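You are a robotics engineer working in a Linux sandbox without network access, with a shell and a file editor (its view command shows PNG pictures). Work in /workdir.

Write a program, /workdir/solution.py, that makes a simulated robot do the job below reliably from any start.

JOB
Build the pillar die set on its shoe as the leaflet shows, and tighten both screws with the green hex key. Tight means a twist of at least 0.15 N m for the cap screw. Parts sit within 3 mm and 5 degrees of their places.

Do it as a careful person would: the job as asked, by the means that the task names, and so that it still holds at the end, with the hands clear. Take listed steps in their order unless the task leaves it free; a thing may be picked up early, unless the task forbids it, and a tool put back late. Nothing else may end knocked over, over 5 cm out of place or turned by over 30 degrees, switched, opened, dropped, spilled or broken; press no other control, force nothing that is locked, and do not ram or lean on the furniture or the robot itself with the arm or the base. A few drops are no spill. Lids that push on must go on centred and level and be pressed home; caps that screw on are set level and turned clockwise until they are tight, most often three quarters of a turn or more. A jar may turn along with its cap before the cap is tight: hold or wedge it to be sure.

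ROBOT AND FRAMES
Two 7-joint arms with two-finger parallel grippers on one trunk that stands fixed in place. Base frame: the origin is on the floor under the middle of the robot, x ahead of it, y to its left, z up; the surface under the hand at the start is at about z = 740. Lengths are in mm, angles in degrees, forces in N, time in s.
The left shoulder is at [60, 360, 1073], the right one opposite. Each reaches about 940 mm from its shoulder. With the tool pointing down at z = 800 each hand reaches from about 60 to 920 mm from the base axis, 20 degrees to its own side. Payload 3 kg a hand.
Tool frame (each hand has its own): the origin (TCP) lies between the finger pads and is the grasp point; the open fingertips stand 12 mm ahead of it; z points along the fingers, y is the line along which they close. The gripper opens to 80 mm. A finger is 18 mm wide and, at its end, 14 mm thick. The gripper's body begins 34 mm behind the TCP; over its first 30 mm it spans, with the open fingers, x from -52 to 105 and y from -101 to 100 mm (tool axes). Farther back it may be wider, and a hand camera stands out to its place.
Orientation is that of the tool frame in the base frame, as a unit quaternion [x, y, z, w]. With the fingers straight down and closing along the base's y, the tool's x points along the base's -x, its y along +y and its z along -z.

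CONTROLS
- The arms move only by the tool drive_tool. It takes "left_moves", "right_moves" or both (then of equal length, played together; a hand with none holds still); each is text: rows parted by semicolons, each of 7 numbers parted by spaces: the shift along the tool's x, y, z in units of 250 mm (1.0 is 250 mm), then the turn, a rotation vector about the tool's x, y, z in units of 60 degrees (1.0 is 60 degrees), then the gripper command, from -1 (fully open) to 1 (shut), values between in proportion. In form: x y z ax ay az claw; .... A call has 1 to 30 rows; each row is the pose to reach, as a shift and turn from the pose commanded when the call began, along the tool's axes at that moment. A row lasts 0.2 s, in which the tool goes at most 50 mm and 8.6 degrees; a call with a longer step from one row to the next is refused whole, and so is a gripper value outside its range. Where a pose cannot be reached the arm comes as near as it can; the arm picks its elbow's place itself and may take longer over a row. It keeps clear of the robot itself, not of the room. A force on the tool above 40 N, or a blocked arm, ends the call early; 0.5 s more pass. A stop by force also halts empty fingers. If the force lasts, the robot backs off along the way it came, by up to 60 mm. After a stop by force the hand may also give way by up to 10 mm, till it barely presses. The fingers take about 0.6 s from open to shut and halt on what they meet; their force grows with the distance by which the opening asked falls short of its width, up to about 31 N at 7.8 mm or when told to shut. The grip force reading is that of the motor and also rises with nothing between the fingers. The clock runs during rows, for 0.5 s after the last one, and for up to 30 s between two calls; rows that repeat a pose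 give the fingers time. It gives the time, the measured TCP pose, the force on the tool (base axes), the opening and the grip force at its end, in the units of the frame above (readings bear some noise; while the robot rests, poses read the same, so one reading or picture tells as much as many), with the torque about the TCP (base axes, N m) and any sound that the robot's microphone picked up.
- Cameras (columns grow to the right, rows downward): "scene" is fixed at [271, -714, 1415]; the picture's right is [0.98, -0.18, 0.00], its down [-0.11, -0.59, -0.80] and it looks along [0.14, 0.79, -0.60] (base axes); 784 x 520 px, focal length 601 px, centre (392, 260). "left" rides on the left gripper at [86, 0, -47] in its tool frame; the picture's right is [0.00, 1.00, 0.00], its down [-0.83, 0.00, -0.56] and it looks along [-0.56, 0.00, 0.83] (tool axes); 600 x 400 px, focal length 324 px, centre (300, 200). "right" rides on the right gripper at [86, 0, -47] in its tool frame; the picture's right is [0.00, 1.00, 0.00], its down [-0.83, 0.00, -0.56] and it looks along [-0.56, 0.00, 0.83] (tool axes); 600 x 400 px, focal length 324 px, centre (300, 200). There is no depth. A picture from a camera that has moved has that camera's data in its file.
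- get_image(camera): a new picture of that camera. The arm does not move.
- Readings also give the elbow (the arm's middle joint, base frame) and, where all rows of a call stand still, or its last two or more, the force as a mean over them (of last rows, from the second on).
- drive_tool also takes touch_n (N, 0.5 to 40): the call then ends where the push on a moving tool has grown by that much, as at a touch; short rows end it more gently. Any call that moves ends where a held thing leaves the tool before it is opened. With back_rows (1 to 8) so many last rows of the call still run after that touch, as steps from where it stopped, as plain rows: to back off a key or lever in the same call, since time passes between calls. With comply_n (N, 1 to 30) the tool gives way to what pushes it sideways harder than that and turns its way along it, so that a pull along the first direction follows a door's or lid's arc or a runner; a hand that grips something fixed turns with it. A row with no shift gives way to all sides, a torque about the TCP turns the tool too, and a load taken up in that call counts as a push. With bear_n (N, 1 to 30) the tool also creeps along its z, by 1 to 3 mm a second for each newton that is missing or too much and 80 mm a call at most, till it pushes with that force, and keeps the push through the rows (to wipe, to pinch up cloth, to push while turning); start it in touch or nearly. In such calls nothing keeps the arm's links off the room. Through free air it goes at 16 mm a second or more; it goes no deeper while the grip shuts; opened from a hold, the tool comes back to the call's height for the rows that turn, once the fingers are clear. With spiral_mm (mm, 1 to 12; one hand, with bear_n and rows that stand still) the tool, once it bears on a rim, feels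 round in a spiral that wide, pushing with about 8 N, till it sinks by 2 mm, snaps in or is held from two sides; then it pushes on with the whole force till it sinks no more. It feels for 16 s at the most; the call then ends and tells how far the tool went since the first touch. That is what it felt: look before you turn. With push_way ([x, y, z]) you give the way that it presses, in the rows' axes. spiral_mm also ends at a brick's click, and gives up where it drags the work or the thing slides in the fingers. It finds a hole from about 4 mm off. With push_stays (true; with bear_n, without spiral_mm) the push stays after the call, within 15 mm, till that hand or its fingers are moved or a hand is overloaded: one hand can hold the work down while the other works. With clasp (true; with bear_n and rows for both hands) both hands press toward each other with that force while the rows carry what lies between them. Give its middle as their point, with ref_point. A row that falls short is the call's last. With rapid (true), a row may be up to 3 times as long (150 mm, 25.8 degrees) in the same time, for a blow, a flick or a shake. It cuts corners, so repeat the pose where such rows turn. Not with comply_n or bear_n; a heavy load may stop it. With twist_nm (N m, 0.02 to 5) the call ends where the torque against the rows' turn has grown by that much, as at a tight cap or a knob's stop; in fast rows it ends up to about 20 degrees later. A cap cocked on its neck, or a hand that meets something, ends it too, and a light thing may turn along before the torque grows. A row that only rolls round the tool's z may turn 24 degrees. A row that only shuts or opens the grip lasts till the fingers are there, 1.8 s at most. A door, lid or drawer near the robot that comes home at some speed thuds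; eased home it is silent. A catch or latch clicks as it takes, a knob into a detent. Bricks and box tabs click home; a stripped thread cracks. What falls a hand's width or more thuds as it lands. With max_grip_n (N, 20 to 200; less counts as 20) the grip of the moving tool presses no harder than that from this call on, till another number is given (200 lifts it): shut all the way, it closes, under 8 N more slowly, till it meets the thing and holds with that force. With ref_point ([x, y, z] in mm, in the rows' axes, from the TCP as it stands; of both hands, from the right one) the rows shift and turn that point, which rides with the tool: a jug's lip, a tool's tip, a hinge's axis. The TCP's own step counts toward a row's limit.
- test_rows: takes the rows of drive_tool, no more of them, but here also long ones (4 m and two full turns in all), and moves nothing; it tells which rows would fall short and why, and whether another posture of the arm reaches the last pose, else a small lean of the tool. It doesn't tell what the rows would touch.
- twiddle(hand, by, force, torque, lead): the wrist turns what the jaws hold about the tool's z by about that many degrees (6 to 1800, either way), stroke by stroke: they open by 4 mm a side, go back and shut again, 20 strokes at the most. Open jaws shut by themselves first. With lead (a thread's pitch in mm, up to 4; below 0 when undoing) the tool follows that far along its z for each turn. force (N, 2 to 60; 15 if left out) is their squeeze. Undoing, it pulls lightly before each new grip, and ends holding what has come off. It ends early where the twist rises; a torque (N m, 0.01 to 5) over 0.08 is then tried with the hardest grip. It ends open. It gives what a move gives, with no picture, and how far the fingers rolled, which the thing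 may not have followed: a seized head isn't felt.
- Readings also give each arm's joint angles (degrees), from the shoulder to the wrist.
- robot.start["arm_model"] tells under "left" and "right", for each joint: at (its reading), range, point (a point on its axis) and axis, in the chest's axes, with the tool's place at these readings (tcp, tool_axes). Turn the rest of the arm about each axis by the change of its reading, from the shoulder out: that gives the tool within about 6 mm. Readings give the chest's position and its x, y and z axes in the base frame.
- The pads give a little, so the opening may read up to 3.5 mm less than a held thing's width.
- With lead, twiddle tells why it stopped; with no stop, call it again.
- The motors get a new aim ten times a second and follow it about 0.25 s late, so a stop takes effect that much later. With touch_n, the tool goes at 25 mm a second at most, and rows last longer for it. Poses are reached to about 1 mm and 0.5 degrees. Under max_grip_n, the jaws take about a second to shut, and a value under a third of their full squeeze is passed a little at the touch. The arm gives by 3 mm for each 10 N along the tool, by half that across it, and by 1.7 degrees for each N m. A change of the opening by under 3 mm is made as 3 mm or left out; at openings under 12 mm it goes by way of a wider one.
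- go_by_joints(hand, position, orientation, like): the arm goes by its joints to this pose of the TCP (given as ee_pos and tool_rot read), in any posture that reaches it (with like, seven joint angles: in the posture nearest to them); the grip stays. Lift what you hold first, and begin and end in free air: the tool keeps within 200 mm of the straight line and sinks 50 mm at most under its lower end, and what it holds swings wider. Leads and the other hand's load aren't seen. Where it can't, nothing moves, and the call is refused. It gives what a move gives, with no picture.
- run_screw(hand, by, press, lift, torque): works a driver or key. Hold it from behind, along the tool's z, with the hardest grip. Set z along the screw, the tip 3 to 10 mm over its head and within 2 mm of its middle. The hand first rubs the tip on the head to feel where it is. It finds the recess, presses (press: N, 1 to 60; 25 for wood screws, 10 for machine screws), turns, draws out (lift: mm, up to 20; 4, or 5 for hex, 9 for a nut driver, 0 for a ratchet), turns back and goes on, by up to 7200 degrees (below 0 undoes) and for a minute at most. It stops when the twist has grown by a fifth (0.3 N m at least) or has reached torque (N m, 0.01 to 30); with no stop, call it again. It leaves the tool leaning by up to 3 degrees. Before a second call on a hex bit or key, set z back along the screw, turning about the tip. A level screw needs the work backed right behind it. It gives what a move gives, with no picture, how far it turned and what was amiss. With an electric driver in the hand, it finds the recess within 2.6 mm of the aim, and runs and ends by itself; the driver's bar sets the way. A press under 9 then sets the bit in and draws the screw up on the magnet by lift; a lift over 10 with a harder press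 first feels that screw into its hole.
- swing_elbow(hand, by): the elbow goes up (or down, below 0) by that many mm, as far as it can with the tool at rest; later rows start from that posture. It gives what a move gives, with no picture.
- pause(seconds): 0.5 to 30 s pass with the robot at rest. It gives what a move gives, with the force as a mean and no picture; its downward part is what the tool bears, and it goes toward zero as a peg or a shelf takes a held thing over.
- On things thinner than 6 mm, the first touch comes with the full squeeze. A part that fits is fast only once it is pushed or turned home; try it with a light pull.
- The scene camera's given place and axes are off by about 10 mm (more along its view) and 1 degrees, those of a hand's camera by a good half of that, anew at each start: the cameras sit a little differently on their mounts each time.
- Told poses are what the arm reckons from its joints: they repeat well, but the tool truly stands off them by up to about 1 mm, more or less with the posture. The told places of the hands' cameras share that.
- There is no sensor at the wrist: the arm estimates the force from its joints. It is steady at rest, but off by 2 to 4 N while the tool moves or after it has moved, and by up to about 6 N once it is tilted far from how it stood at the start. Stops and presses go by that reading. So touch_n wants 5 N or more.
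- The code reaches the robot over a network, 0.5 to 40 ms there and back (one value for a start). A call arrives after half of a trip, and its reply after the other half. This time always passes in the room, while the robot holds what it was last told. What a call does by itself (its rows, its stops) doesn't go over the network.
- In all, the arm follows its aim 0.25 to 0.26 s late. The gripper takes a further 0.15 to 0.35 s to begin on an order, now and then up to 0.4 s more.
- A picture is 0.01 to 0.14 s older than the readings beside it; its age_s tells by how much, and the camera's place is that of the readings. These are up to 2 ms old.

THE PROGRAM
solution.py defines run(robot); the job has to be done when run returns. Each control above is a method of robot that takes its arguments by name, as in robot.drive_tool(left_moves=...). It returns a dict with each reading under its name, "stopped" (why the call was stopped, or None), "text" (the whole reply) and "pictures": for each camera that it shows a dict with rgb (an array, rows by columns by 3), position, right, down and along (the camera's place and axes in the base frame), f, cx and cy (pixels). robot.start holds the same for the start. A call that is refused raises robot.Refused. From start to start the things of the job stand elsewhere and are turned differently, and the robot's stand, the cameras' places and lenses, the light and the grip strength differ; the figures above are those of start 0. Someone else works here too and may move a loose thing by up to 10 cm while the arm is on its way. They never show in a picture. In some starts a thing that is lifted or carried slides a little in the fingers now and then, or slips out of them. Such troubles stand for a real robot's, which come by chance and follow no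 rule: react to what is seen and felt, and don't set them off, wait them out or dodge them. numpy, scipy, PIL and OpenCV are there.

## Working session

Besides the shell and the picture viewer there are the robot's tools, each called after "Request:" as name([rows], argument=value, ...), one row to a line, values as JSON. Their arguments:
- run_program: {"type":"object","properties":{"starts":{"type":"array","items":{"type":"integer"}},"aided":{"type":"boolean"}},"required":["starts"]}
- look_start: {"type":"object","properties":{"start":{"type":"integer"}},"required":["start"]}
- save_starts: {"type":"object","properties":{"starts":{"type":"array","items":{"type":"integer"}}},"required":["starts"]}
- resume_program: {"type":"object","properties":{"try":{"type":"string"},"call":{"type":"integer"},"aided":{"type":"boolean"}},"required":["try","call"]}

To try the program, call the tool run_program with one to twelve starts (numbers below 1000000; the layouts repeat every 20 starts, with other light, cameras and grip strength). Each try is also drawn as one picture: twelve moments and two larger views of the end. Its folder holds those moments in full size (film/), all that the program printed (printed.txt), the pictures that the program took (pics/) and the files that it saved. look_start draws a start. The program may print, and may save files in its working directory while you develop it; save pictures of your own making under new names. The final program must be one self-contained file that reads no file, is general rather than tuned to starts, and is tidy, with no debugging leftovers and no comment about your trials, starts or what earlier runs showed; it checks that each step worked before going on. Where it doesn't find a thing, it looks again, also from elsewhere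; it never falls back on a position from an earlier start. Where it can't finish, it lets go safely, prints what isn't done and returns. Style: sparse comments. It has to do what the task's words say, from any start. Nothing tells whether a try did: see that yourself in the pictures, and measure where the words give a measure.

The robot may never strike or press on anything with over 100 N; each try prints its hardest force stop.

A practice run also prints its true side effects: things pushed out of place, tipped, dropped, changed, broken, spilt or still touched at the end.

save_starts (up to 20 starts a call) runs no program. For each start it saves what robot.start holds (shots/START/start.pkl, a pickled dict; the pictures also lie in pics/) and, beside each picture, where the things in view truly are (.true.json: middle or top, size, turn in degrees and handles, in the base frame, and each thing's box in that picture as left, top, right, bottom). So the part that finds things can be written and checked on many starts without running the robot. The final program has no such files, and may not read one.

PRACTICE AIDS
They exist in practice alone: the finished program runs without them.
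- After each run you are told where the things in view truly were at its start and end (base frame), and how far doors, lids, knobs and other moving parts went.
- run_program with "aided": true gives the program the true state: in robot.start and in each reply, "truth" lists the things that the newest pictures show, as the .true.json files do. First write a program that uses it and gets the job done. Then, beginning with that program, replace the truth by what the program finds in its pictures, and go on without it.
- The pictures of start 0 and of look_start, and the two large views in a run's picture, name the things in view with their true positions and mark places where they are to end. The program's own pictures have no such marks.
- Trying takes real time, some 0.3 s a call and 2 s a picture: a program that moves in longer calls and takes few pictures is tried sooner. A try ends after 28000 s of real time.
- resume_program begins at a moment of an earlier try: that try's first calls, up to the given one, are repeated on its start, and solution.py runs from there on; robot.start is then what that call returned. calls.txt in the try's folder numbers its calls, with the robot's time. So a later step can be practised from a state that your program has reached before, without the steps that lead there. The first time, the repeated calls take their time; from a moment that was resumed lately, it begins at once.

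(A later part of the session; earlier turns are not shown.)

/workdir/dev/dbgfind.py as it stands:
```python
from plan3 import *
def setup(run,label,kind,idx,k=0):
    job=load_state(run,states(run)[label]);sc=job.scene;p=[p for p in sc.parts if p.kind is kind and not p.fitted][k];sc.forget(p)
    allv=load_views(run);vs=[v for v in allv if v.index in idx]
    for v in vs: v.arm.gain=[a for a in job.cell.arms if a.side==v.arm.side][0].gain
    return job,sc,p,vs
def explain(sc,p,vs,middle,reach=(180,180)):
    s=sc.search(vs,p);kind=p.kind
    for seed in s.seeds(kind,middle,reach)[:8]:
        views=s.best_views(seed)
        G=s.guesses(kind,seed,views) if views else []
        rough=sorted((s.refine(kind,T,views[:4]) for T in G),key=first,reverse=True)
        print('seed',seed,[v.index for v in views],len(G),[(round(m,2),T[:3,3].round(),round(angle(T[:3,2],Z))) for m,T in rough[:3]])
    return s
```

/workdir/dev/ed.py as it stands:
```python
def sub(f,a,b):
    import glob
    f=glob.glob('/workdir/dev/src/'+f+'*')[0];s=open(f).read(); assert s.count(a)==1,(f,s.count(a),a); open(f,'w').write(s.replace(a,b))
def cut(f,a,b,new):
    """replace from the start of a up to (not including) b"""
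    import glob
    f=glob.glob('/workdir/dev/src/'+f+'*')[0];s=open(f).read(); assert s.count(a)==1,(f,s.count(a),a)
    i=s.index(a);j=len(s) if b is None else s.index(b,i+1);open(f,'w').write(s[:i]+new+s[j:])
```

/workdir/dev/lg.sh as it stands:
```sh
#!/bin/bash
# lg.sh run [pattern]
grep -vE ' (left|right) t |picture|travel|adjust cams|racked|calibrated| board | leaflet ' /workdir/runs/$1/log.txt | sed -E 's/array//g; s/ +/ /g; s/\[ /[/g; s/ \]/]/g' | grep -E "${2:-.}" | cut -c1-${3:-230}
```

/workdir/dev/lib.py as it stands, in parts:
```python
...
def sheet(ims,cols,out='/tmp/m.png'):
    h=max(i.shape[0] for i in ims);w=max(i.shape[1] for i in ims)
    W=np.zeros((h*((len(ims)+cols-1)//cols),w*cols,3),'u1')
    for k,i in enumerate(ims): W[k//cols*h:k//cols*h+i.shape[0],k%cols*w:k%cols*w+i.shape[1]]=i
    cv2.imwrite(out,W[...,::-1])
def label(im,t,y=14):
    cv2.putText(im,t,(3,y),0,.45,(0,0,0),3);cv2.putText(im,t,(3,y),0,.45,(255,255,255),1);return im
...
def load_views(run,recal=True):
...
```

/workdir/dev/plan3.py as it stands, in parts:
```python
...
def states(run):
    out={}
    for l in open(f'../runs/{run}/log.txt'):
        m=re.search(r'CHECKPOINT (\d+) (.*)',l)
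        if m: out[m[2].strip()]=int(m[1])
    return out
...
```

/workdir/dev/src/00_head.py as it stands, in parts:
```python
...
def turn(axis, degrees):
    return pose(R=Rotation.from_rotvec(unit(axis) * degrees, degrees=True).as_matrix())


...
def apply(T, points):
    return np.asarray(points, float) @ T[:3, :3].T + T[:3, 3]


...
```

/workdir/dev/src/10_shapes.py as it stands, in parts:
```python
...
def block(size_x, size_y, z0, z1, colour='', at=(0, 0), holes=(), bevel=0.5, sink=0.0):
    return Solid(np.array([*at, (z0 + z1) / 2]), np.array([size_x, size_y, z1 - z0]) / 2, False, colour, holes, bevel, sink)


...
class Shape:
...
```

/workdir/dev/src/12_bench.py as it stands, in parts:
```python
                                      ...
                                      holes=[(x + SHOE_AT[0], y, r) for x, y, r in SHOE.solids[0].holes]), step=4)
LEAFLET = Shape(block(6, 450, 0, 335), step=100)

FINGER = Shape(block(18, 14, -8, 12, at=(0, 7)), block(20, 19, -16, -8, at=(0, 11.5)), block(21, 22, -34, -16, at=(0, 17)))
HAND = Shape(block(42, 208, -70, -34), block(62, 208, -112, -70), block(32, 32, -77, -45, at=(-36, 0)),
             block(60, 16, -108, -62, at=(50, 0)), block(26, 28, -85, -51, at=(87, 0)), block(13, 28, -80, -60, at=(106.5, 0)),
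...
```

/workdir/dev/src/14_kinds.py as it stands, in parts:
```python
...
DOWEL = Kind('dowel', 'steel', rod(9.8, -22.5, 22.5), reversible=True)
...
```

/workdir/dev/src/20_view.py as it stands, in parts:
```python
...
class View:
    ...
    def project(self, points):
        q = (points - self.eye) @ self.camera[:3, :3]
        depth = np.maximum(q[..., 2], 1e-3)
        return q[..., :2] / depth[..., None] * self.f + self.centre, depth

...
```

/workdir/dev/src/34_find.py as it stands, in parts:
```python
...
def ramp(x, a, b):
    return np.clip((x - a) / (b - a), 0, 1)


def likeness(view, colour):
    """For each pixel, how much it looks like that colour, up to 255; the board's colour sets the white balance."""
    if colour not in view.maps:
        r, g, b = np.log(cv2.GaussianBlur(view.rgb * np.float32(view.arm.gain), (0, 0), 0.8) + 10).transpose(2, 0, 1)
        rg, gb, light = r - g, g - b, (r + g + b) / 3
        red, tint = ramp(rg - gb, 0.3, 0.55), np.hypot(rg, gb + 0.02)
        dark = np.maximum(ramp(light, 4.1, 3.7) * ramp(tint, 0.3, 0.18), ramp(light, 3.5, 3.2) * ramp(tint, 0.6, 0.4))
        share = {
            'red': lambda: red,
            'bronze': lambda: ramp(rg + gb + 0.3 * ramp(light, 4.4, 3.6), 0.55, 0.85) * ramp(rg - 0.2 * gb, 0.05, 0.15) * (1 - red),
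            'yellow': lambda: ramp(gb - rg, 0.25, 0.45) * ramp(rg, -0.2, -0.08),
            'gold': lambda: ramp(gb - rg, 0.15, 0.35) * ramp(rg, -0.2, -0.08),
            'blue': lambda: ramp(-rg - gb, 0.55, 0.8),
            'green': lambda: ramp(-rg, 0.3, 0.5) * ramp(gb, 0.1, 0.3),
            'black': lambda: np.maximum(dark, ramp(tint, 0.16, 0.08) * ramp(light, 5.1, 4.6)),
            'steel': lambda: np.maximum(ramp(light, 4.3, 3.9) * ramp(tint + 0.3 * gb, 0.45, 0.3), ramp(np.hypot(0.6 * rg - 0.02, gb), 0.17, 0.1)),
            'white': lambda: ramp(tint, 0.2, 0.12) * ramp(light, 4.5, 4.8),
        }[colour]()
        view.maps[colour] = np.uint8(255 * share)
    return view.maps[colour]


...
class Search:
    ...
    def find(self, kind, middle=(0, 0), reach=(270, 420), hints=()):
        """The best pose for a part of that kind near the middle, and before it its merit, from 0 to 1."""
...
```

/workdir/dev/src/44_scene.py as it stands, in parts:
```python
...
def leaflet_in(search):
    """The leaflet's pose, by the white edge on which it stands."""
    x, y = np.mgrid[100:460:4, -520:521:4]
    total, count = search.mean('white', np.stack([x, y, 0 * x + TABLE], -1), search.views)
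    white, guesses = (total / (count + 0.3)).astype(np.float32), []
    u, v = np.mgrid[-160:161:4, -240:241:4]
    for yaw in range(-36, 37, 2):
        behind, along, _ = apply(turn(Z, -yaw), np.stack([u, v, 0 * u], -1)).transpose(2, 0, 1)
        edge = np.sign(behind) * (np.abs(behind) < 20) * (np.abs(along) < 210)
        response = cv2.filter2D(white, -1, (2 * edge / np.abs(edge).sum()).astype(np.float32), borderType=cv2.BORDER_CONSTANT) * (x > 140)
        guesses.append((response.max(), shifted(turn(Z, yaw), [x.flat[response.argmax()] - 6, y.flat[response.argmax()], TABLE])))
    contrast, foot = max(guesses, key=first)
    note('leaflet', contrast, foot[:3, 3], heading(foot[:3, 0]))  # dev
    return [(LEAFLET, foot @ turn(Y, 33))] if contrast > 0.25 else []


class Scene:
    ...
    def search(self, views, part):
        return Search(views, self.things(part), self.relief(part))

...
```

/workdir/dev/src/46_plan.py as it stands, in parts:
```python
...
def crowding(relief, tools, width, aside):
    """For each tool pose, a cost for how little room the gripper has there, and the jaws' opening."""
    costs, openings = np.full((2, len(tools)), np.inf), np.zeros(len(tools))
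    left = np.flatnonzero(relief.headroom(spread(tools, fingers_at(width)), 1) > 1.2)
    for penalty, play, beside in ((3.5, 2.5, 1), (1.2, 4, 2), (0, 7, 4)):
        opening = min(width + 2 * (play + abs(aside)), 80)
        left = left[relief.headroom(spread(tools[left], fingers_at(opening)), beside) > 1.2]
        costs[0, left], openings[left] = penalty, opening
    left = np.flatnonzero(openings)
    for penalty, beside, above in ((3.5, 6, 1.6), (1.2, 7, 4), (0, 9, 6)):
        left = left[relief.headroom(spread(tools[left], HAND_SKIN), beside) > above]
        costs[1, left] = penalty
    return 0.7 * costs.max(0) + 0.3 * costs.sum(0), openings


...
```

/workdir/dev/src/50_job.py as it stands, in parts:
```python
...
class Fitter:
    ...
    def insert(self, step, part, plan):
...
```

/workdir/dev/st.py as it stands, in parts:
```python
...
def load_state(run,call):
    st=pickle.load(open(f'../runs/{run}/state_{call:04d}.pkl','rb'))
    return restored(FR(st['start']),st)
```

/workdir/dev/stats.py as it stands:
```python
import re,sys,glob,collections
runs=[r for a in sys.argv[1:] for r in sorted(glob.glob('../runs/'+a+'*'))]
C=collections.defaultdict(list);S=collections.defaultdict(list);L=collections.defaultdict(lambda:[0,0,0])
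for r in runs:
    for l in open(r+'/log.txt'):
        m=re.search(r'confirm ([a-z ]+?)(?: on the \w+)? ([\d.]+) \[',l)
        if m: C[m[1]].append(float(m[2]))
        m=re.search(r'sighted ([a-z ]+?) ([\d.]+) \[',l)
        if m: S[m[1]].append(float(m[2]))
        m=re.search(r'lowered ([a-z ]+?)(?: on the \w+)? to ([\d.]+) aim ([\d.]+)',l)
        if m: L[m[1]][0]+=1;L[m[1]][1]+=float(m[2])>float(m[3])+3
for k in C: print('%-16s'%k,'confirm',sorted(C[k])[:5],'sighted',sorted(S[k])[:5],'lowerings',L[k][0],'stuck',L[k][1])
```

View /tmp/m.png

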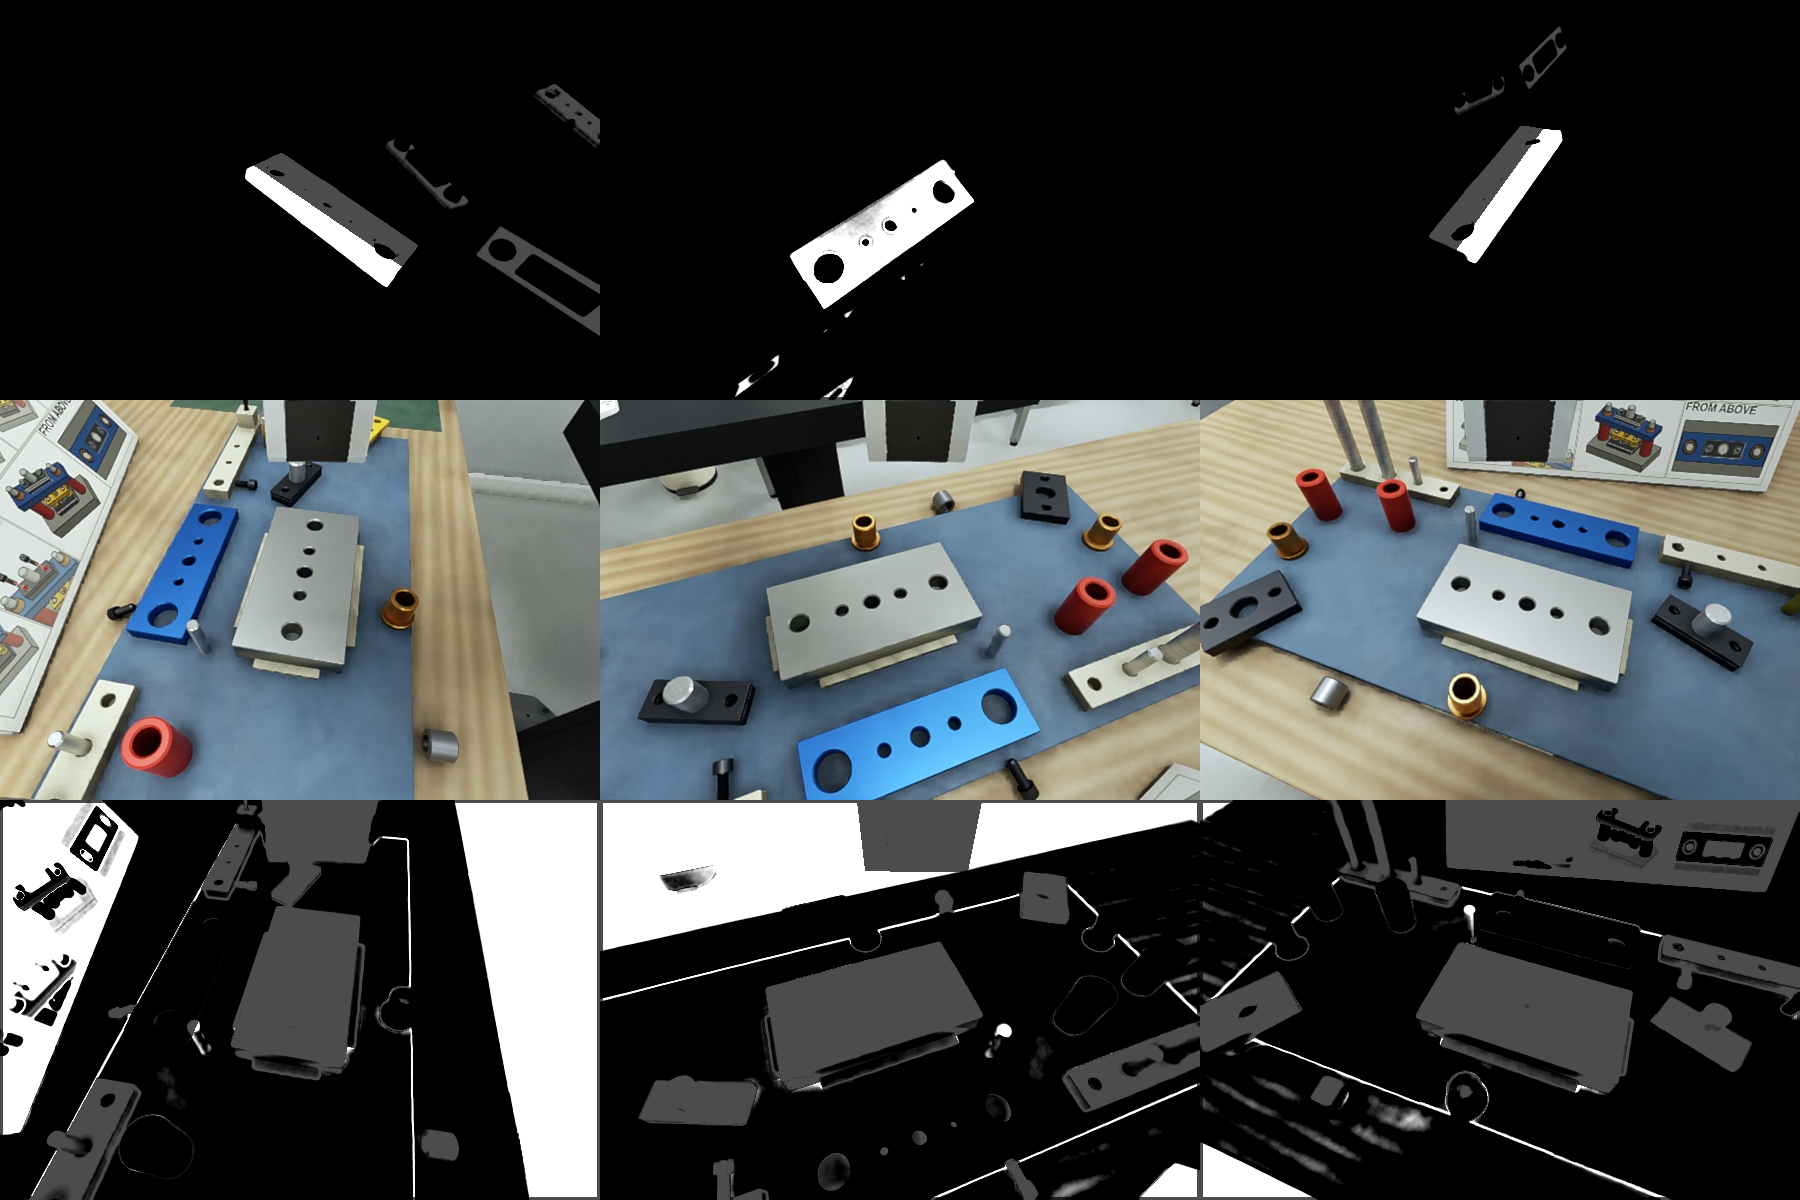

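```bash
cd /workdir/dev; export OMP_NUM_THREADS=1; cat > /tmp/c.py <<'E'
import sys; sys.path.insert(0,'/workdir/dev')
from dbgfind import *
ims=[]
for run,idx in (('018_start91',(78,89,94,96)),('018_start82',(78,79))):
    job=load_state(run,states(run)['dowel on the left']);L=job.scene.leaflet[0][1]@turn(Y,-33)
    for v in load_views(run):
        if v.index in idx:
            im=v.rgb.copy()
            for dx,c in ((0,(255,0,0)),(15,(0,255,0))):
                uv,d=v.project(apply(L,np.c_[np.full(100,dx),np.linspace(-225,225,100),np.zeros(100)]))
                for q in uv[d>20]: cv2.circle(im,tuple(q.round().astype(int)),1,c,-1)
            ims.append(label(im[::-1,::-1].copy(),str(v.index)))
sheet(ims,3)
E
python3 /tmp/c.py
```

```text
(no output)
```

View /tmp/m.png

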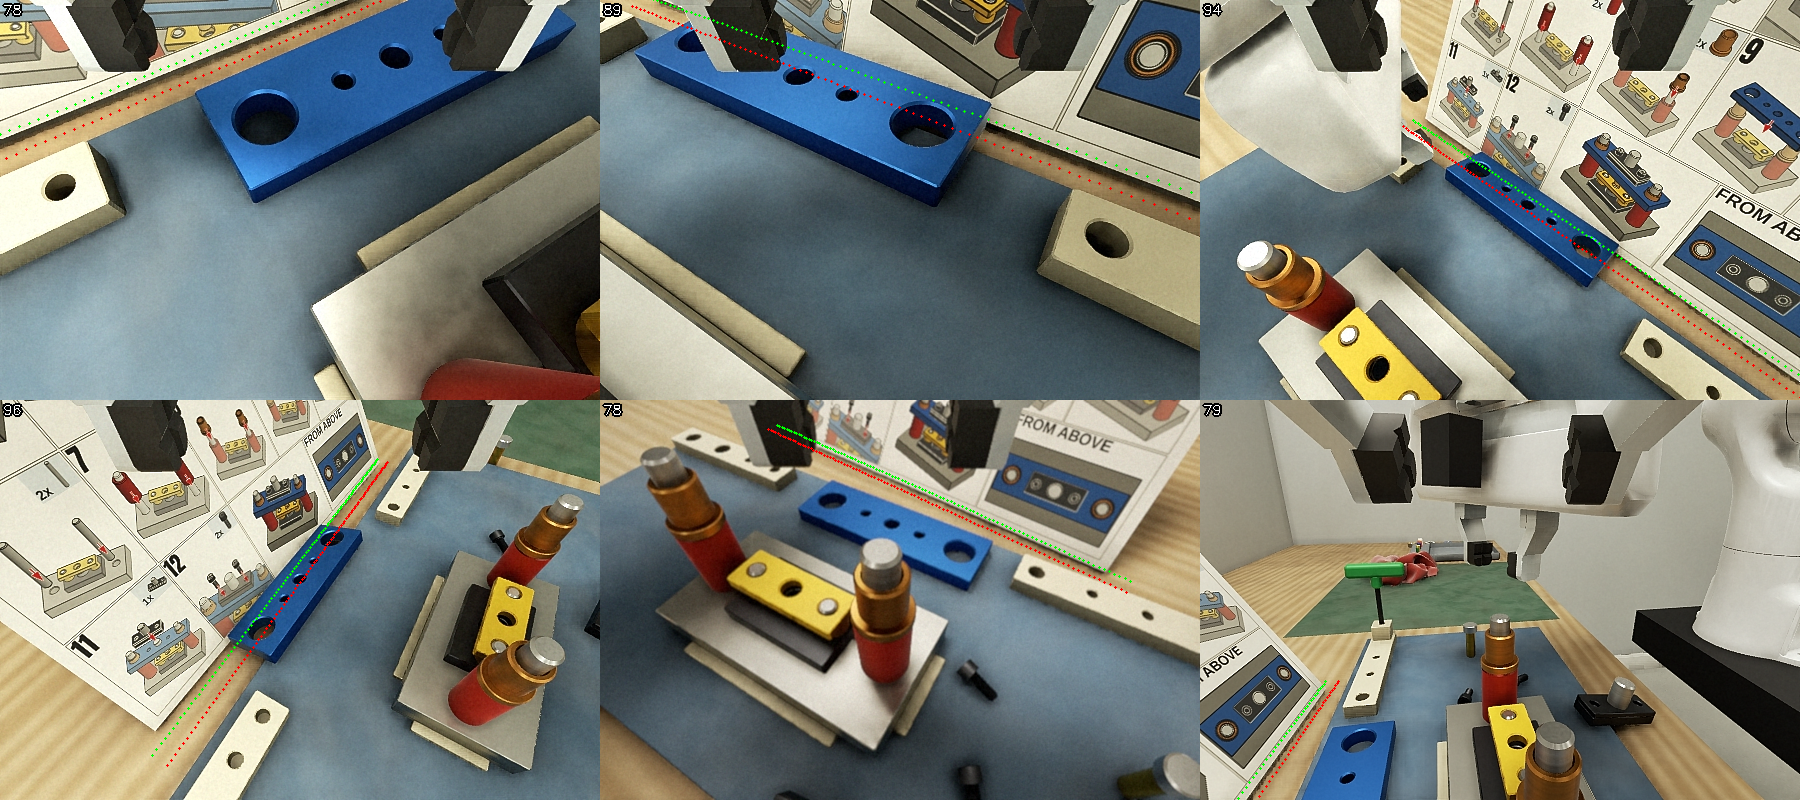

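```bash
cd /workdir/dev; export OMP_NUM_THREADS=1; python3 - <<'E'
from ed import *
sub('34','''            'steel': lambda: np.maximum(ramp(light, 4.3, 3.9) * ramp(tint + 0.3 * gb, 0.45, 0.3), ramp(np.hypot(0.6 * rg - 0.02, gb), 0.17, 0.1)),
''','''            'steel': lambda: np.max([ramp(light, 4.3, 3.9) * ramp(tint + 0.3 * gb, 0.45, 0.3), ramp(np.hypot(0.6 * rg - 0.02, gb), 0.17, 0.1),
                                     ramp(standing_out(light), 0.07, 0.18) * ramp(tint + 0.3 * gb, 0.4, 0.28)], axis=0),
''')
sub('34','''def likeness(view''','''def standing_out(light):
    """How much each pixel differs from its surroundings. Bare steel mirrors the board, and shows by this alone."""
    return np.abs(light - cv2.medianBlur(np.uint8(40 * light + 0.5), 41) / np.float32(40))


def likeness(view''')
sub('12','LEAFLET = Shape(block(6, 450, 0, 335), step=100)','LEAFLET = Shape(block(6, 450, 8, 335, at=(3, 0)), step=100)')
sub('44','foot @ turn(Y, 33)','foot @ turn(Y, 30)')
sub('12','block(42, 208, -70, -34)','block(42, 203, -70, -34)')
sub('46','((3.5, 6, 1.6), (1.2, 7, 4), (0, 9, 6))','((3.5, 4, 1.6), (1.2, 8, 4), (0, 11, 6))')
E
cat > /tmp/c.py <<'E'
import sys; sys.path.insert(0,'/workdir/dev')
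from dbgfind import *
ims=[]
job,sc,p,vs=setup('018_start83','dowel on the left',DOWEL,(24,25,26))
s=explain(sc,p,vs,(60,100))
print(s.find(DOWEL,(60,100),(180,180)))
ims+=[v.rgb[::-1,::-1] for v in vs]+[np.repeat((likeness(v,'steel')*(0.3+0.7*s.open[v])).astype('u1')[::-1,::-1,None],3,2) for v in vs]
sheet(ims,3)
E
python3 /tmp/c.py; cat src/20_view.py | sed -n 1,166p
```

```text
seed [48.  82.   4.9] [25, 24, 26] 10 [(0.72, array([48., 84., 22.]), 1), (0.33, array([53., 79., 15.]), 57), (0.3, array([50., 82.,  7.]), 77)]
seed [180.   154.     8.41] [25, 24] 14 [(0.29, array([180., 145.,  10.]), 89), (0.26, array([178., 146.,  11.]), 85), (0, array([175., 137.,  21.]), 19)]
seed [186.   127.     7.32] [24] 14 [(0.5, array([181., 137.,  11.]), 90), (0.43, array([178., 135.,  11.]), 86), (0, array([176., 133.,  29.]), 40)]
seed [ 36.  151.    4.9] [24, 25, 26] 14 [(0.17, array([ 51., 153.,   7.]), 79), (0.11, array([ 34., 155.,  11.]), 85), (0.09, array([ 48., 152.,   9.]), 60)]
seed [-78.   70.    4.9] [24, 26, 25] 9 [(0.51, array([-74.,  58.,  11.]), 88), (0.38, array([-75.,  58.,  10.]), 87), (0.3, array([-74.,  59.,  15.]), 58)]
seed [-75.  -74.    4.9] [26, 24] 14 [(0.26, array([-74., -61.,  15.]), 75), (0.14, array([-71., -55.,  21.]), 38), (0.12, array([-67., -65.,  22.]), 81)]
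seed [219.     1.     9.68] [24, 26] 14 [(0, array([229.,  15.,  54.]), 81), (0, array([229.,  18.,  55.]), 77), (0, array([233.,  14.,  55.]), 87)]
seed [240.   -80.    10.89] [24, 26] 14 [(0, array([260., -71.,  65.]), 80), (0, array([246., -63.,  68.]), 76), (0, array([253., -77.,  67.]), 72)]
(0.7859500326446021, array([[-0.19, -0.98, -0.  , 48.09],
       [ 0.98, -0.19,  0.  , 84.46],
       [-0.  ,  0.  ,  1.  , 22.49],
       [ 0.  ,  0.  ,  0.  ,  1.  ]]))

# ---------------------------------------------------------------- pictures and edge fitting

SLOPE_UNIT = 4096


def camera_pose(picture):
    R = Rotation.from_matrix(np.array([picture['right'], picture['down'], picture['along']]).T).as_matrix()
    return pose(picture['position'], R)


class View:
    """A picture, its camera's pose, and the posed shapes that stand in its way."""

    def __init__(self, picture, camera, screens=()):
        self.rgb = np.asarray(picture['rgb'], np.uint8)
        self.f, self.centre = picture['f'], np.array([picture['cx'], picture['cy']]) - 0.5
        self.size = np.array(self.rgb.shape[1::-1])
        self.camera, self.screens, self.maps = camera, list(screens), {}
        smooth = cv2.GaussianBlur(self.rgb.astype(np.float32), (0, 0), 0.6)
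        level = cv2.GaussianBlur(self.rgb.mean(2), (0, 0), 5)[..., None] + 25
        self.slopes = [np.int16(np.round(SLOPE_UNIT * cv2.Sobel(smooth, cv2.CV_32F, *d) / (8 * level))) for d in ((1, 0), (0, 1))]

    @property
    def eye(self):
        return self.camera[:3, 3]

    def relocate(self):
        """Follows a new calibration of the arm that took the picture."""
        change = inv(self.arm.bench) @ self.told @ self.arm.lens @ inv(self.camera)
        self.camera, self.screens = change @ self.camera, [(shape, change @ T) for shape, T in self.screens]

    def project(self, points):
        q = (points - self.eye) @ self.camera[:3, :3]
        depth = np.maximum(q[..., 2], 1e-3)
        return q[..., :2] / depth[..., None] * self.f + self.centre, depth

    def rays(self, uv):
        d = (np.asarray(uv, float) - self.centre) / self.f
        return np.concatenate([d, np.ones(d.shape[:-1] + (1,))], -1) @ self.camera[:3, :3].T

    def on_level(self, uv, z):
        rays = self.rays(uv)
        return self.eye + rays * ((z - self.eye[2]) / np.minimum(rays[..., 2:], -1e-3))

    def shows(self, points, others=(), margin=3):
        uv, depth = self.project(points)
        seen = (depth > 20) & ((uv > margin) & (uv < self.size - 1 - margin)).all(-1)
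        middle = points.mean(0) if len(points) else self.eye
        spread = np.linalg.norm(points - middle, axis=1).max() if len(points) else 0
        sight = middle - self.eye
        for shape, T, grow in [(*s, 2.0) for s in self.screens] + [(*o, -0.4) for o in others]:
            along = np.clip((T[:3, 3] - self.eye) @ sight / max(sight @ sight, 1e-9), 0, 1)
            if np.linalg.norm(self.eye + along * sight - T[:3, 3]) < shape.radius + spread + 3:
                back = inv(T)
                seen &= ~shape.hides(apply(back, self.eye), apply(back, points), grow)
        return seen

    def sample(self, image, uv):
        uv = np.asarray(uv, np.float32)
        flat = np.resize(uv, (uv.size // 2048 + 1, 1024, 2)) if uv.size else np.zeros((1, 1, 2), np.float32)
        values = np.float32(cv2.remap(image, flat, None, cv2.INTER_LINEAR, borderMode=cv2.BORDER_REPLICATE))
        return values.reshape(-1, *image.shape[2:])[:uv.size // 2].reshape(uv.shape[:-1] + image.shape[2:])

    def strength(self, uv, normal):
        """How strong an edge with that normal is at uv (points by offsets by 2)."""
        gx, gy = (self.sample(g, uv) / SLOPE_UNIT for g in self.slopes)
        nx, ny = normal[:, :1, None], normal[:, 1:, None]
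        across, along = gx * nx + gy * ny, gy * nx - gx * ny
        return np.maximum(np.sqrt(dot(across, across)) - 0.5 * np.sqrt(dot(along, along)), 0)

    def trace(self, shape, T, others=()):
        """A posed shape's visible edges: points, pixels, pixel normals, pixels per mm along them, kinds."""
        P, tangent, outward, kind = shape.outline(apply(inv(T), self.eye))
        P = apply(T, P)
        seen = self.shows(P, others)
        P, tangent, outward, kind = P[seen], tangent[seen] @ T[:3, :3].T, outward[seen] @ T[:3, :3].T, kind[seen]
        uv, depth = self.project(P)
        R = self.camera[:3, :3]
        J = (self.f * R.T[:2] - (uv - self.centre)[..., None] * R.T[2]) / depth[:, None, None]
        normal = unit(np.einsum('nij,nj->ni', J, tangent)[:, ::-1] * [1, -1])
        lever = np.einsum('ni,nij->nj', normal, J)
        sign = np.where(dot(lever, outward) < 0, -1, 1)[:, None]
        return P, uv, normal * sign, lever * sign, kind

    def match(self, shape, T, reach, others=()):
        """For each visible edge point its twist Jacobian, pixels to the picture's edge and weight; the most that these could sum to."""
        P, uv, normal, lever, kind = self.trace(shape, T, others)
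        if len(P) < 4:
            return np.zeros((0, 6)), np.zeros(0), np.zeros(0), 0
        steps = np.arange(-np.ceil(reach) - 1, np.ceil(reach) + 2)
        s = self.strength(uv[:, None] + steps[:, None] * normal[:, None], normal)
        left, mid, right = s[:, :-2], s[:, 1:-1], s[:, 2:]
        worth = np.where((mid >= left) & (mid > right), mid / (mid + 0.1), 0) * np.exp(-(steps[1:-1] / reach) ** 2)
        best, each = worth.argmax(1), np.arange(len(P))
        left, mid, right = left[each, best], mid[each, best], right[each, best]
        miss = steps[1:-1][best] + 0.5 * (right - left) / np.maximum(2 * mid - left - right, 1e-9)
        full = np.where(kind == 1, 0.4, 1)
        weight = np.where(worth[each, best] > 0, np.clip((mid - 0.012) / 0.06, 0, 1), 0) * full
        return np.c_[lever, cross(P - T[:3, 3], lever)], np.where(weight > 0, miss, 0), weight, full.sum()


def stiffness(mm, degrees, axes=np.eye(4)):
    R = block_diag(axes[:3, :3], axes[:3, :3])
    return R * np.r_[np.broadcast_to(mm, 3), np.radians(np.broadcast_to(degrees, 3))] ** -2.0 @ R.T


def fit(shape, T, views, prior, others=(), reaches=(5, 4, 3, 2, 2, 2), home=None):
    """Moves T onto the views' edges, held to home by the prior. Gives the pose and what the views tell of it."""
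    home = T if home is None else home
    for reach in reaches:
        matches = [v.match(shape, T, reach, others) for v in views]
        step = np.zeros(6)
        for _ in range(3):
            H, g = np.zeros((6, 6)), np.zeros(6)
            for J, miss, weight, _ in matches:
                w = weight / (1 + ((miss - J @ step) / (0.3 * reach)) ** 2)
                H, g = H + J.T @ (J * w[:, None]), g + J.T @ (w * miss)
            step = np.linalg.solve(H + prior, g - prior @ twist_between(home, T))
        T = nudged(T, step)
    return T, H


def adjust(views, free, fixed, others=(), reaches=(5, 4, 3, 2, 2, 2)):
    """Fits the free bodies (shape, pose, prior) and the views' cameras together, held by the fixed bodies."""
    homes = [T for _, T, _ in free] + [v.camera for v in views]
    prior = block_diag(*[K for _, _, K in free], *[stiffness(0.8, 0.2)] * len(views))
    poses = list(homes)
    for reach in reaches:
        bodies, rows = [(shape, T) for (shape, _, _), T in zip(free, poses)] + fixed, []
        for (k, view), (i, (shape, T)) in itertools.product(enumerate(views, len(free)), enumerate(bodies)):
            J, miss, weight, _ = view.match(shape, T, reach, [*bodies[:i], *bodies[i + 1:], *others])
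            whole = np.zeros((len(J), len(homes), 6))
            whole[:, k] = -np.c_[J[:, :3], J[:, 3:] + cross(T[:3, 3] - view.eye, J[:, :3])]
            if i < len(free):
                whole[:, i] = J
            rows.append((whole.reshape(len(J), len(prior)), miss, weight))
        J, miss, weight = (np.concatenate(column) for column in zip(*rows))
        pull, step = prior @ np.ravel([twist_between(a, b) for a, b in zip(homes, poses)]), np.zeros(len(prior))
        for _ in range(3):
            w = weight / (1 + ((miss - J @ step) / (0.3 * reach)) ** 2)
            step = np.linalg.solve(J.T @ (J * w[:, None]) + prior, J.T @ (w * miss) - pull)
        poses = [nudged(T, twist) for T, twist in zip(poses, step.reshape(-1, 6))]
        for view, T in zip(views, poses[len(free):]):
            view.camera = T
    note('   adjust cams', [(v.index, twist_between(a, v.camera) * [1, 1, 1, 57.3, 57.3, 57.3]) for v, a in zip(views, homes[len(free):])])  # dev
    return poses[:len(free)]


def slide(shape, T, view, reach, others=()):
    """T shifted across the view, by up to reach pixels, to where its edges fit best."""
    P, uv, normal, _, _ = view.trace(shape, T, others)
    if len(P) < 4:
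        return T
    some = slice(None, None, 1 + len(P) // 250)
    grid = np.linspace(-reach, reach, 2 * int(reach / 1.5) + 1)
    shifts = np.stack(np.meshgrid(grid, grid), -1).reshape(-1, 2)
    s = view.strength(uv[some, None] + shifts, normal[some])
    du, dv = shifts[(s / (s + 0.06)).mean(0).argmax()]
    return shifted(T, view.camera[:3, :3] @ [du, dv, 0] * view.project(P.mean(0))[1] / view.f)


def support(shape, T, views, others=()):
    """The share of a posed shape's edges that the views show."""
    matches = [v.match(shape, T, 2, others) for v in views]
    return sum(weight @ np.exp(-miss ** 2) for _, miss, weight, _ in matches) / (sum(m[3] for m in matches) + 10)
```

View /tmp/m.png

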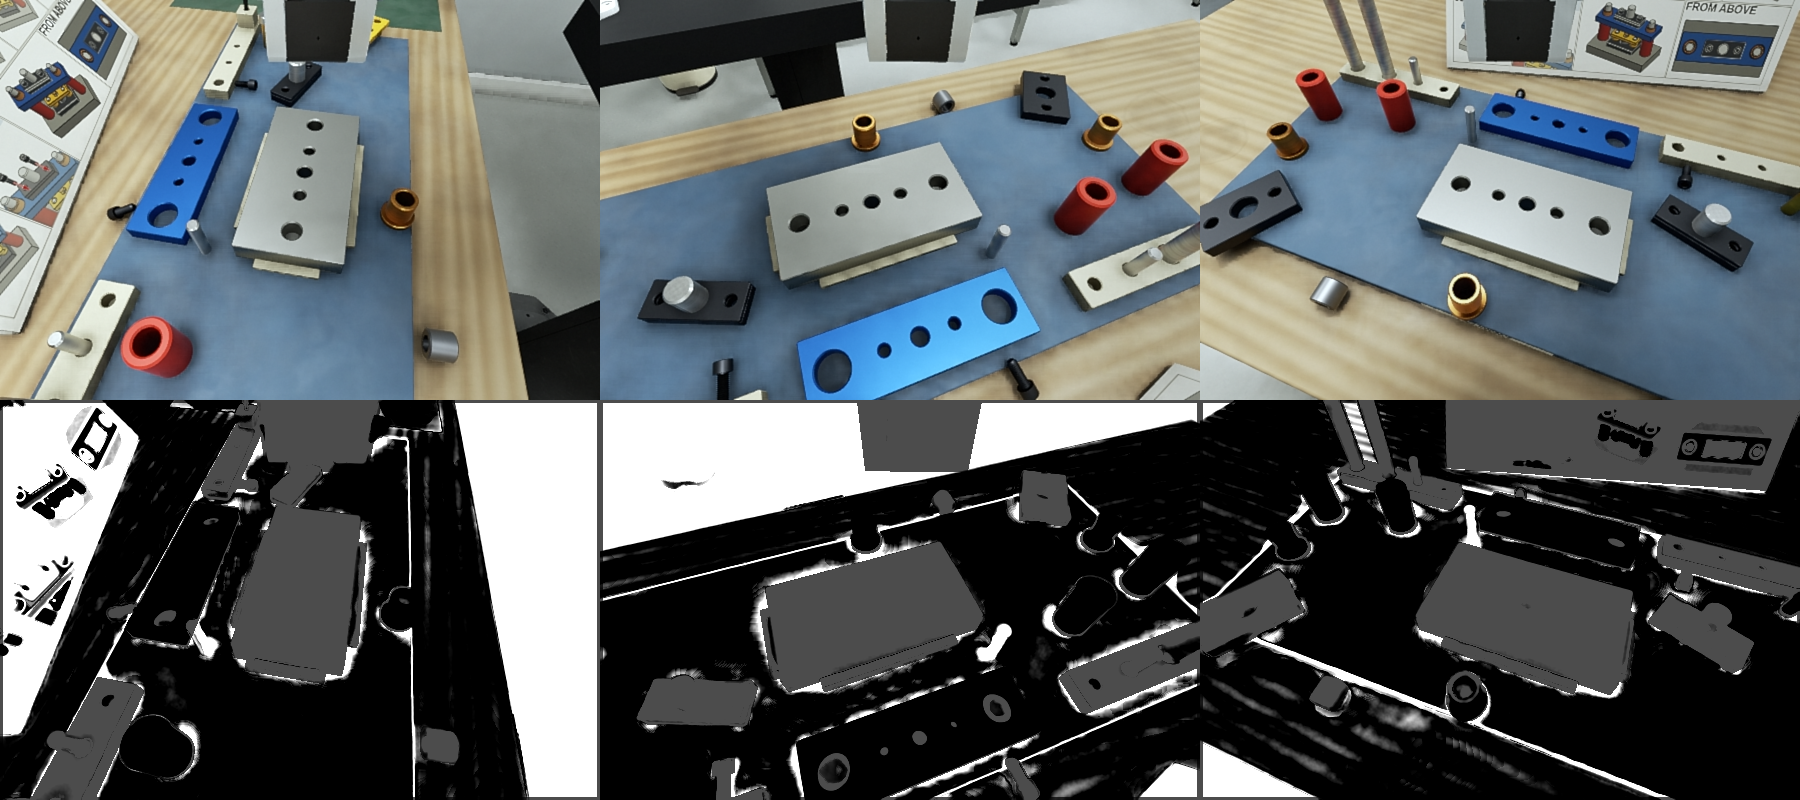

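```bash
cd /workdir/dev; python3 - <<'E'
import re,glob,collections
D=collections.defaultdict(list);R=collections.defaultdict(list)
for f in glob.glob('../runs/01[78]_*/log.txt'):
    if '83' in f: continue
    for l in open(f):
        m=re.search(r'c(\d+) spot (.*?) ([\d.]+) \(',l)
        if m: D[m[2]+(' init' if int(m[1])<80 else ' hunt')].append(float(m[3]))
        m=re.search(r'c(\d+) racked (.*?) ([\d.]+) \[',l)
        if m: R[m[2]].append(float(m[3]))
for k in sorted(D): print(k,len(D[k]),sorted(D[k])[:12])
for k in sorted(R): print('racked',k,len(R[k]),sorted(R[k])[:12])
E
python3 stats.py 018 | cut -c1-200; ./lg.sh 018_start97 'TROUBLE|SCREW|  S | key |bias|sighted hex|confirm hex|lowered hex|spot hex|racked' 150 | head -60
```

```text
blue top plate hunt 17 [0.52, 0.73, 0.84, 0.87, 0.87, 0.87, 0.88, 0.88, 0.91, 0.92, 0.93, 0.94]
blue top plate init 18 [0.77, 0.8, 0.81, 0.82, 0.84, 0.84, 0.84, 0.87, 0.87, 0.89, 0.89, 0.9]
cap screw hunt 28 [0.34, 0.41, 0.43, 0.43, 0.72, 0.72, 0.76, 0.77, 0.77, 0.77, 0.78, 0.78]
cap screw init 35 [0.33, 0.34, 0.63, 0.7, 0.71, 0.72, 0.72, 0.74, 0.75, 0.75, 0.75, 0.75]
die button hunt 2 [0.85, 0.87]
die button init 17 [0.71, 0.72, 0.73, 0.73, 0.73, 0.74, 0.75, 0.75, 0.76, 0.78, 0.79, 0.79]
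die plate hunt 2 [0.34, 0.77]
die plate init 17 [0.68, 0.7, 0.75, 0.75, 0.76, 0.77, 0.77, 0.8, 0.8, 0.82, 0.83, 0.84]
guide bush hunt 6 [0.71, 0.72, 0.76, 0.78, 0.78, 0.79]
guide bush init 36 [0.66, 0.67, 0.67, 0.71, 0.71, 0.71, 0.72, 0.73, 0.73, 0.73, 0.73, 0.73]
hex key hunt 2 [0.67, 0.77]
punch hunt 5 [0.42, 0.42, 0.43, 0.5, 0.68]
punch init 17 [0.5, 0.52, 0.67, 0.69, 0.71, 0.74, 0.74, 0.77, 0.78, 0.79, 0.79, 0.79]
shank plate hunt 12 [0.72, 0.74, 0.75, 0.78, 0.78, 0.78, 0.79, 0.82, 0.82, 0.85, 0.85, 0.86]
shank plate init 18 [0.75, 0.76, 0.76, 0.77, 0.77, 0.78, 0.78, 0.79, 0.81, 0.81, 0.82, 0.83]
spring init 36 [0.73, 0.74, 0.79, 0.79, 0.8, 0.8, 0.81, 0.81, 0.81, 0.81, 0.81, 0.82]
stripper bridge hunt 12 [0.78, 0.8, 0.8, 0.81, 0.83, 0.85, 0.86, 0.86, 0.87, 0.88, 0.88, 0.89]
stripper bridge init 18 [0.5, 0.75, 0.75, 0.78, 0.81, 0.83, 0.84, 0.84, 0.85, 0.86, 0.87, 0.88]
racked dowel 39 [0.57, 0.57, 0.58, 0.59, 0.6, 0.61, 0.61, 0.62, 0.62, 0.63, 0.63, 0.63]
racked guide pillar 40 [0.57, 0.63, 0.65, 0.65, 0.65, 0.65, 0.65, 0.66, 0.66, 0.66, 0.67, 0.68]
racked hex key 23 [0.58, 0.61, 0.62, 0.62, 0.63, 0.63, 0.65, 0.66, 0.66, 0.68, 0.68, 0.68]
dowel            confirm [0.07, 0.08, 0.54, 0.57, 0.57] sighted [0.01, 0.02, 0.04, 0.04, 0.05] lowerings 21 stuck 5
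die plate        confirm [0.62, 0.64, 0.65, 0.69, 0.7] sighted [0.64, 0.65, 0.66, 0.69, 0.72] lowerings 7 stuck 0
die button       confirm [0.64, 0.64, 0.68, 0.69, 0.7] sighted [0.63, 0.63, 0.67, 0.67, 0.68] lowerings 9 stuck 1
stripper bridge  confirm [0.62, 0.7, 0.71, 0.73, 0.75] sighted [0.12, 0.13, 0.73, 0.73, 0.73] lowerings 7 stuck 0
guide pillar     confirm [0.64, 0.64, 0.68, 0.68, 0.7] sighted [0.55, 0.58, 0.62, 0.65, 0.66] lowerings 14 stuck 0
spring           confirm [0.64, 0.66, 0.67, 0.68, 0.69] sighted [0.65, 0.68, 0.69, 0.72, 0.74] lowerings 14 stuck 0
guide bush       confirm [0.3, 0.34, 0.55, 0.57, 0.58] sighted [0.07, 0.5, 0.56, 0.6, 0.63] lowerings 16 stuck 2
blue top plate   confirm [0.69, 0.72, 0.72, 0.74, 0.76] sighted [0.61, 0.61, 0.63, 0.63, 0.64] lowerings 5 stuck 0
punch            confirm [0.42, 0.42, 0.54, 0.54, 0.55] sighted [0.45, 0.64, 0.68, 0.69, 0.71] lowerings 6 stuck 1
shank plate      confirm [0.59, 0.68, 0.68, 0.73] sighted [0.58, 0.61, 0.62, 0.62, 0.63] lowerings 52 stuck 48
cap screw        confirm [0.45, 0.51, 0.52, 0.53, 0.53] sighted [0.14, 0.48, 0.52, 0.57, 0.57] lowerings 8 stuck 0
hex key          confirm [0.46, 0.5, 0.73] sighted [0.21, 0.62, 0.62, 0.63, 0.64] lowerings 3 stuck 0
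 311.0 c132 TROUBLE the die plate slipped out
 788.9 c332 TROUBLE the guide bush slipped out
1050.0 c427 TROUBLE the blue top plate could not be lifted
1569.2 c652 PLAN key 0.4 r g0.0 w16 pick 0.2 1/ 180 o30 place 0.2 0/ 90 [-25 0 180] t0
1576.1 c656 sighted hex key 0.64 [-0.12 -0.2 -0.18 -0.48 0.57 -0.05] 125
1588.4 c660 gripped hex key want 15.5 got 15.5 off [0.37 -0.07 0.06]
1608.8 c666 key 0.55 [3.29 -0.24 92.13] 126
1618.3 c669 bias [0.03 1.76 -0.21] [0.06 2.98 -0.2]
1633.1 c675 key 0.78 [0.93 -0.26 91.11] 129
1633.5 c675 SCREW cap screw on the left [-25.02 26.76 105.31] proud 5.6 error [-0.1 0.04 -0.] [(([-25.22, -0.22, 85.34]), 0.2), (([-24.93, -0.71, 111.
1690.0 c690 key 0.71 [0.7 -0.16 91.35] 131
1690.5 c690 SCREW cap screw on the left [-24.89 27.08 105.83] proud 6.13 error [-0.25 -0.13 0.26] [(([-25.16, 0.02, 85.34]), 0.2), (([-24.79, -0.69, 1
1747.5 c705 key 0.79 [0.77 0.01 91.07] 133
1748.0 c705 SCREW cap screw on the left [-24.78 26.73 105.6] proud 5.89 error [-0.19 -0.04 0.05] [(([-25.19, -0.29, 85.37]), 0.1), (([-24.73, -0.59, 1
1948.0 c721 key 0.69 [1.03 0.11 91.13] 135
1948.4 c721 SCREW cap screw on the left [-24.76 26.99 105.37] proud 5.65 error [-0.11 -0.04 0.18] [(([-25. , -0.13, 85.37]), 0.1), (([-24.49, -0.61, 1
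2116.6 c732 TROUBLE the cap screw on the left does not tighten
2138.2 c742 lowered hex key to 66.9 aim 66.3 F [-0.2 -0.6 -0.7] off [-0.35 -0.14]
2186.5 c750 confirm hex key 0.5 [101.97 -264.42 66.92] lean [0.28 -2.61] yaw 90.5 profile [(67, 0.47), (67, 0.24), (68, 0.4), (68, 0.39), (68, 0.39)]
2187.1 c750 PLAN key 0.5 r g0.0 w16 pick 0.3 -2/-180 o30 place 0.3 0/ 120 [-25 0 180] t0
2191.5 c754 sighted hex key 0.21 [0.65 0.21 -0.14 -0.02 0.2 -1.16] 140
2191.6 c754 TROUBLE the hex key is not where it was
2212.4 c764 spot hex key 0 None [141, 142, 143]
2245.2 c780 spot hex key 0 None [141, 142, 143, 144, 145, 146, 147, 148]
2274.6 c796 spot hex key 0 None [141, 142, 143, 144, 145, 146, 147, 148, 149, 150, 151, 152, 153]
2286.9 c802 spot hex key 0 None [154, 155]
2295.0 c808 spot hex key 0 None [156, 157]
2304.1 c814 spot hex key 0 None [158, 159]
2311.8 c820 PLAN key 0.3 r g0.0 w16 pick 0.1 4/ 1 o30 place 0.2 0/ 90 [-25 0 180] t0
2315.9 c824 sighted hex key 0.62 [0.34 0.4 0.37 2.25 -1.25 -0.88] 162
2327.5 c828 gripped hex key want 15.5 got 15.6 off [-0.33 0.35 0.17]
2340.7 c833 key 0.63 [2.59 -1.4 90.75] 163
2346.7 c836 bias [0.02 0.73 -0.09] [0.04 0.84 -0.09]
2356.4 c842 key 0.81 [1.69 -1.03 90.12] 166
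2356.8 c842 SCREW cap screw on the left [-24.82 26.87 105.07] proud 5.39 error [-0.09 -0.09 0.17] [(([-24.98, -0.13, 85.38]), 0.1), (([-24.53, -0.58, 
2426.0 c855 key 0.64 [1.54 -0.6 90.41] 168
2426.4 c855 SCREW cap screw on the left [-24.78 27.01 104.06] proud 4.37 error [0.03 -0.05 0.25] [(([-24.66, 0.08, 85.38]), -0.1), (([-24.32, -0.57, 1
2468.6 c870 key 0.73 [1.8 -0.42 90.24] 170
2469.0 c870 SCREW cap screw on the left [-24.54 27.22 104.03] proud 4.32 error [-0.18 0.19 0.15] [(([-24.78, -0.16, 85.36]), -0.0), (([-24.25, -0.37, 
2567.1 c886 key 0.67 [1.76 -0.34 90.35] 172
2567.7 c886 SCREW cap screw on the left [-24.56 27.05 102.96] proud 3.23 error [0.15 -0.07 0.28] [(([-24.58, 0.21, 85.36]), -0.1), (([-24.14, -0.42, 1
2579.5 c892 key 0.76 [1.62 -0.33 90.2] 174
2580.0 c892 SCREW cap screw on the right [-24.56 -27.08 104.91] proud 5.18 error [-0.23 -0.27 -0.03] [(([-24.74, -0.11, 85.37]), 0.0), (([-24.24, -0.6
2650.4 c905 key 0.75 [1.68 -0.26 90.11] 176
2650.9 c905 SCREW cap screw on the right [-24.71 -27.22 104.] proud 4.28 error [-0.12 -0.3 0.18] [(([-24.56, -0.16, 85.42]), -0.0), (([-24.24, -0.53, 
2714.4 c915 key 0.79 [1.78 -0.31 90.09] 178
2714.9 c915 SCREW cap screw on the right [-24.58 -27.05 103.23] proud 3.52 error [-0.11 -0.41 0.05] [(([-24.56, -0.05, 85.44]), -0.0), (([-24.27, -0.4
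2773.6 c925 key 0.79 [1.83 -0.3 90.1] 180
2774.1 c925 SCREW cap screw on the right [-24.75 -27.01 102.25] proud 2.54 error [-0.15 -0.47 0.] [(([-24.56, 0.08, 85.47]), -0.1), (([-24.34, -0.19, 
2830.2 c935 key 0.8 [1.95 -0.35 90.09] 182
2830.7 c935 SCREW cap screw on the right [-24.61 -26.86 101.43] proud 1.7 error [0.01 -0.53 0.16] [(([-24.56, 0.13, 85.46]), -0.1), (([-24.27, -0.16, 
2895.0 c945 key 0.8 [1.83 -0.39 90.03] 184
2895.5 c945 SCREW cap screw on the right [-24.63 -26.84 100.66] proud 0.93 error [-0.44 -0.52 0.29] [(([-24.54, 0.25, 85.47]), -0.0), (([-24.28, -0.1 
2996.9 c956 key 0.79 [1.83 -0.44 90.] 186
2997.3 c956 SCREW cap screw on the right [-24.64 -26.55 99.7] proud -0.05 error [-0.14 -0.63 0.14] [(([-24.4 , 0.56, 85.48]), -0.1), (([-24.12, 0.27, 
3059.9 c969 key 0.71 [1.08 0.17 90.11] 188
3060.5 c969 SCREW cap screw on the right [-25.16 -26.65 99.82] proud 0.06 error [-0.06 -0.46 0.11] [(([-24.5 , 0.38, 85.48]), -2.0), (([-24.08, -0.06,
3075.0 c975 key 0.64 [1.44 0.21 90.34] 190
3075.5 c975 SCREW cap screw on the left [-23.6 27.47 103.01] proud 3.23 error [-0.03 -0.2 0.31] [(([-24.42, 0.77, 85.44]), -2.1), (([-24.08, 0.04, 111
3143.4 c985 key 0.61 [1.56 0.11 90.4] 192
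```

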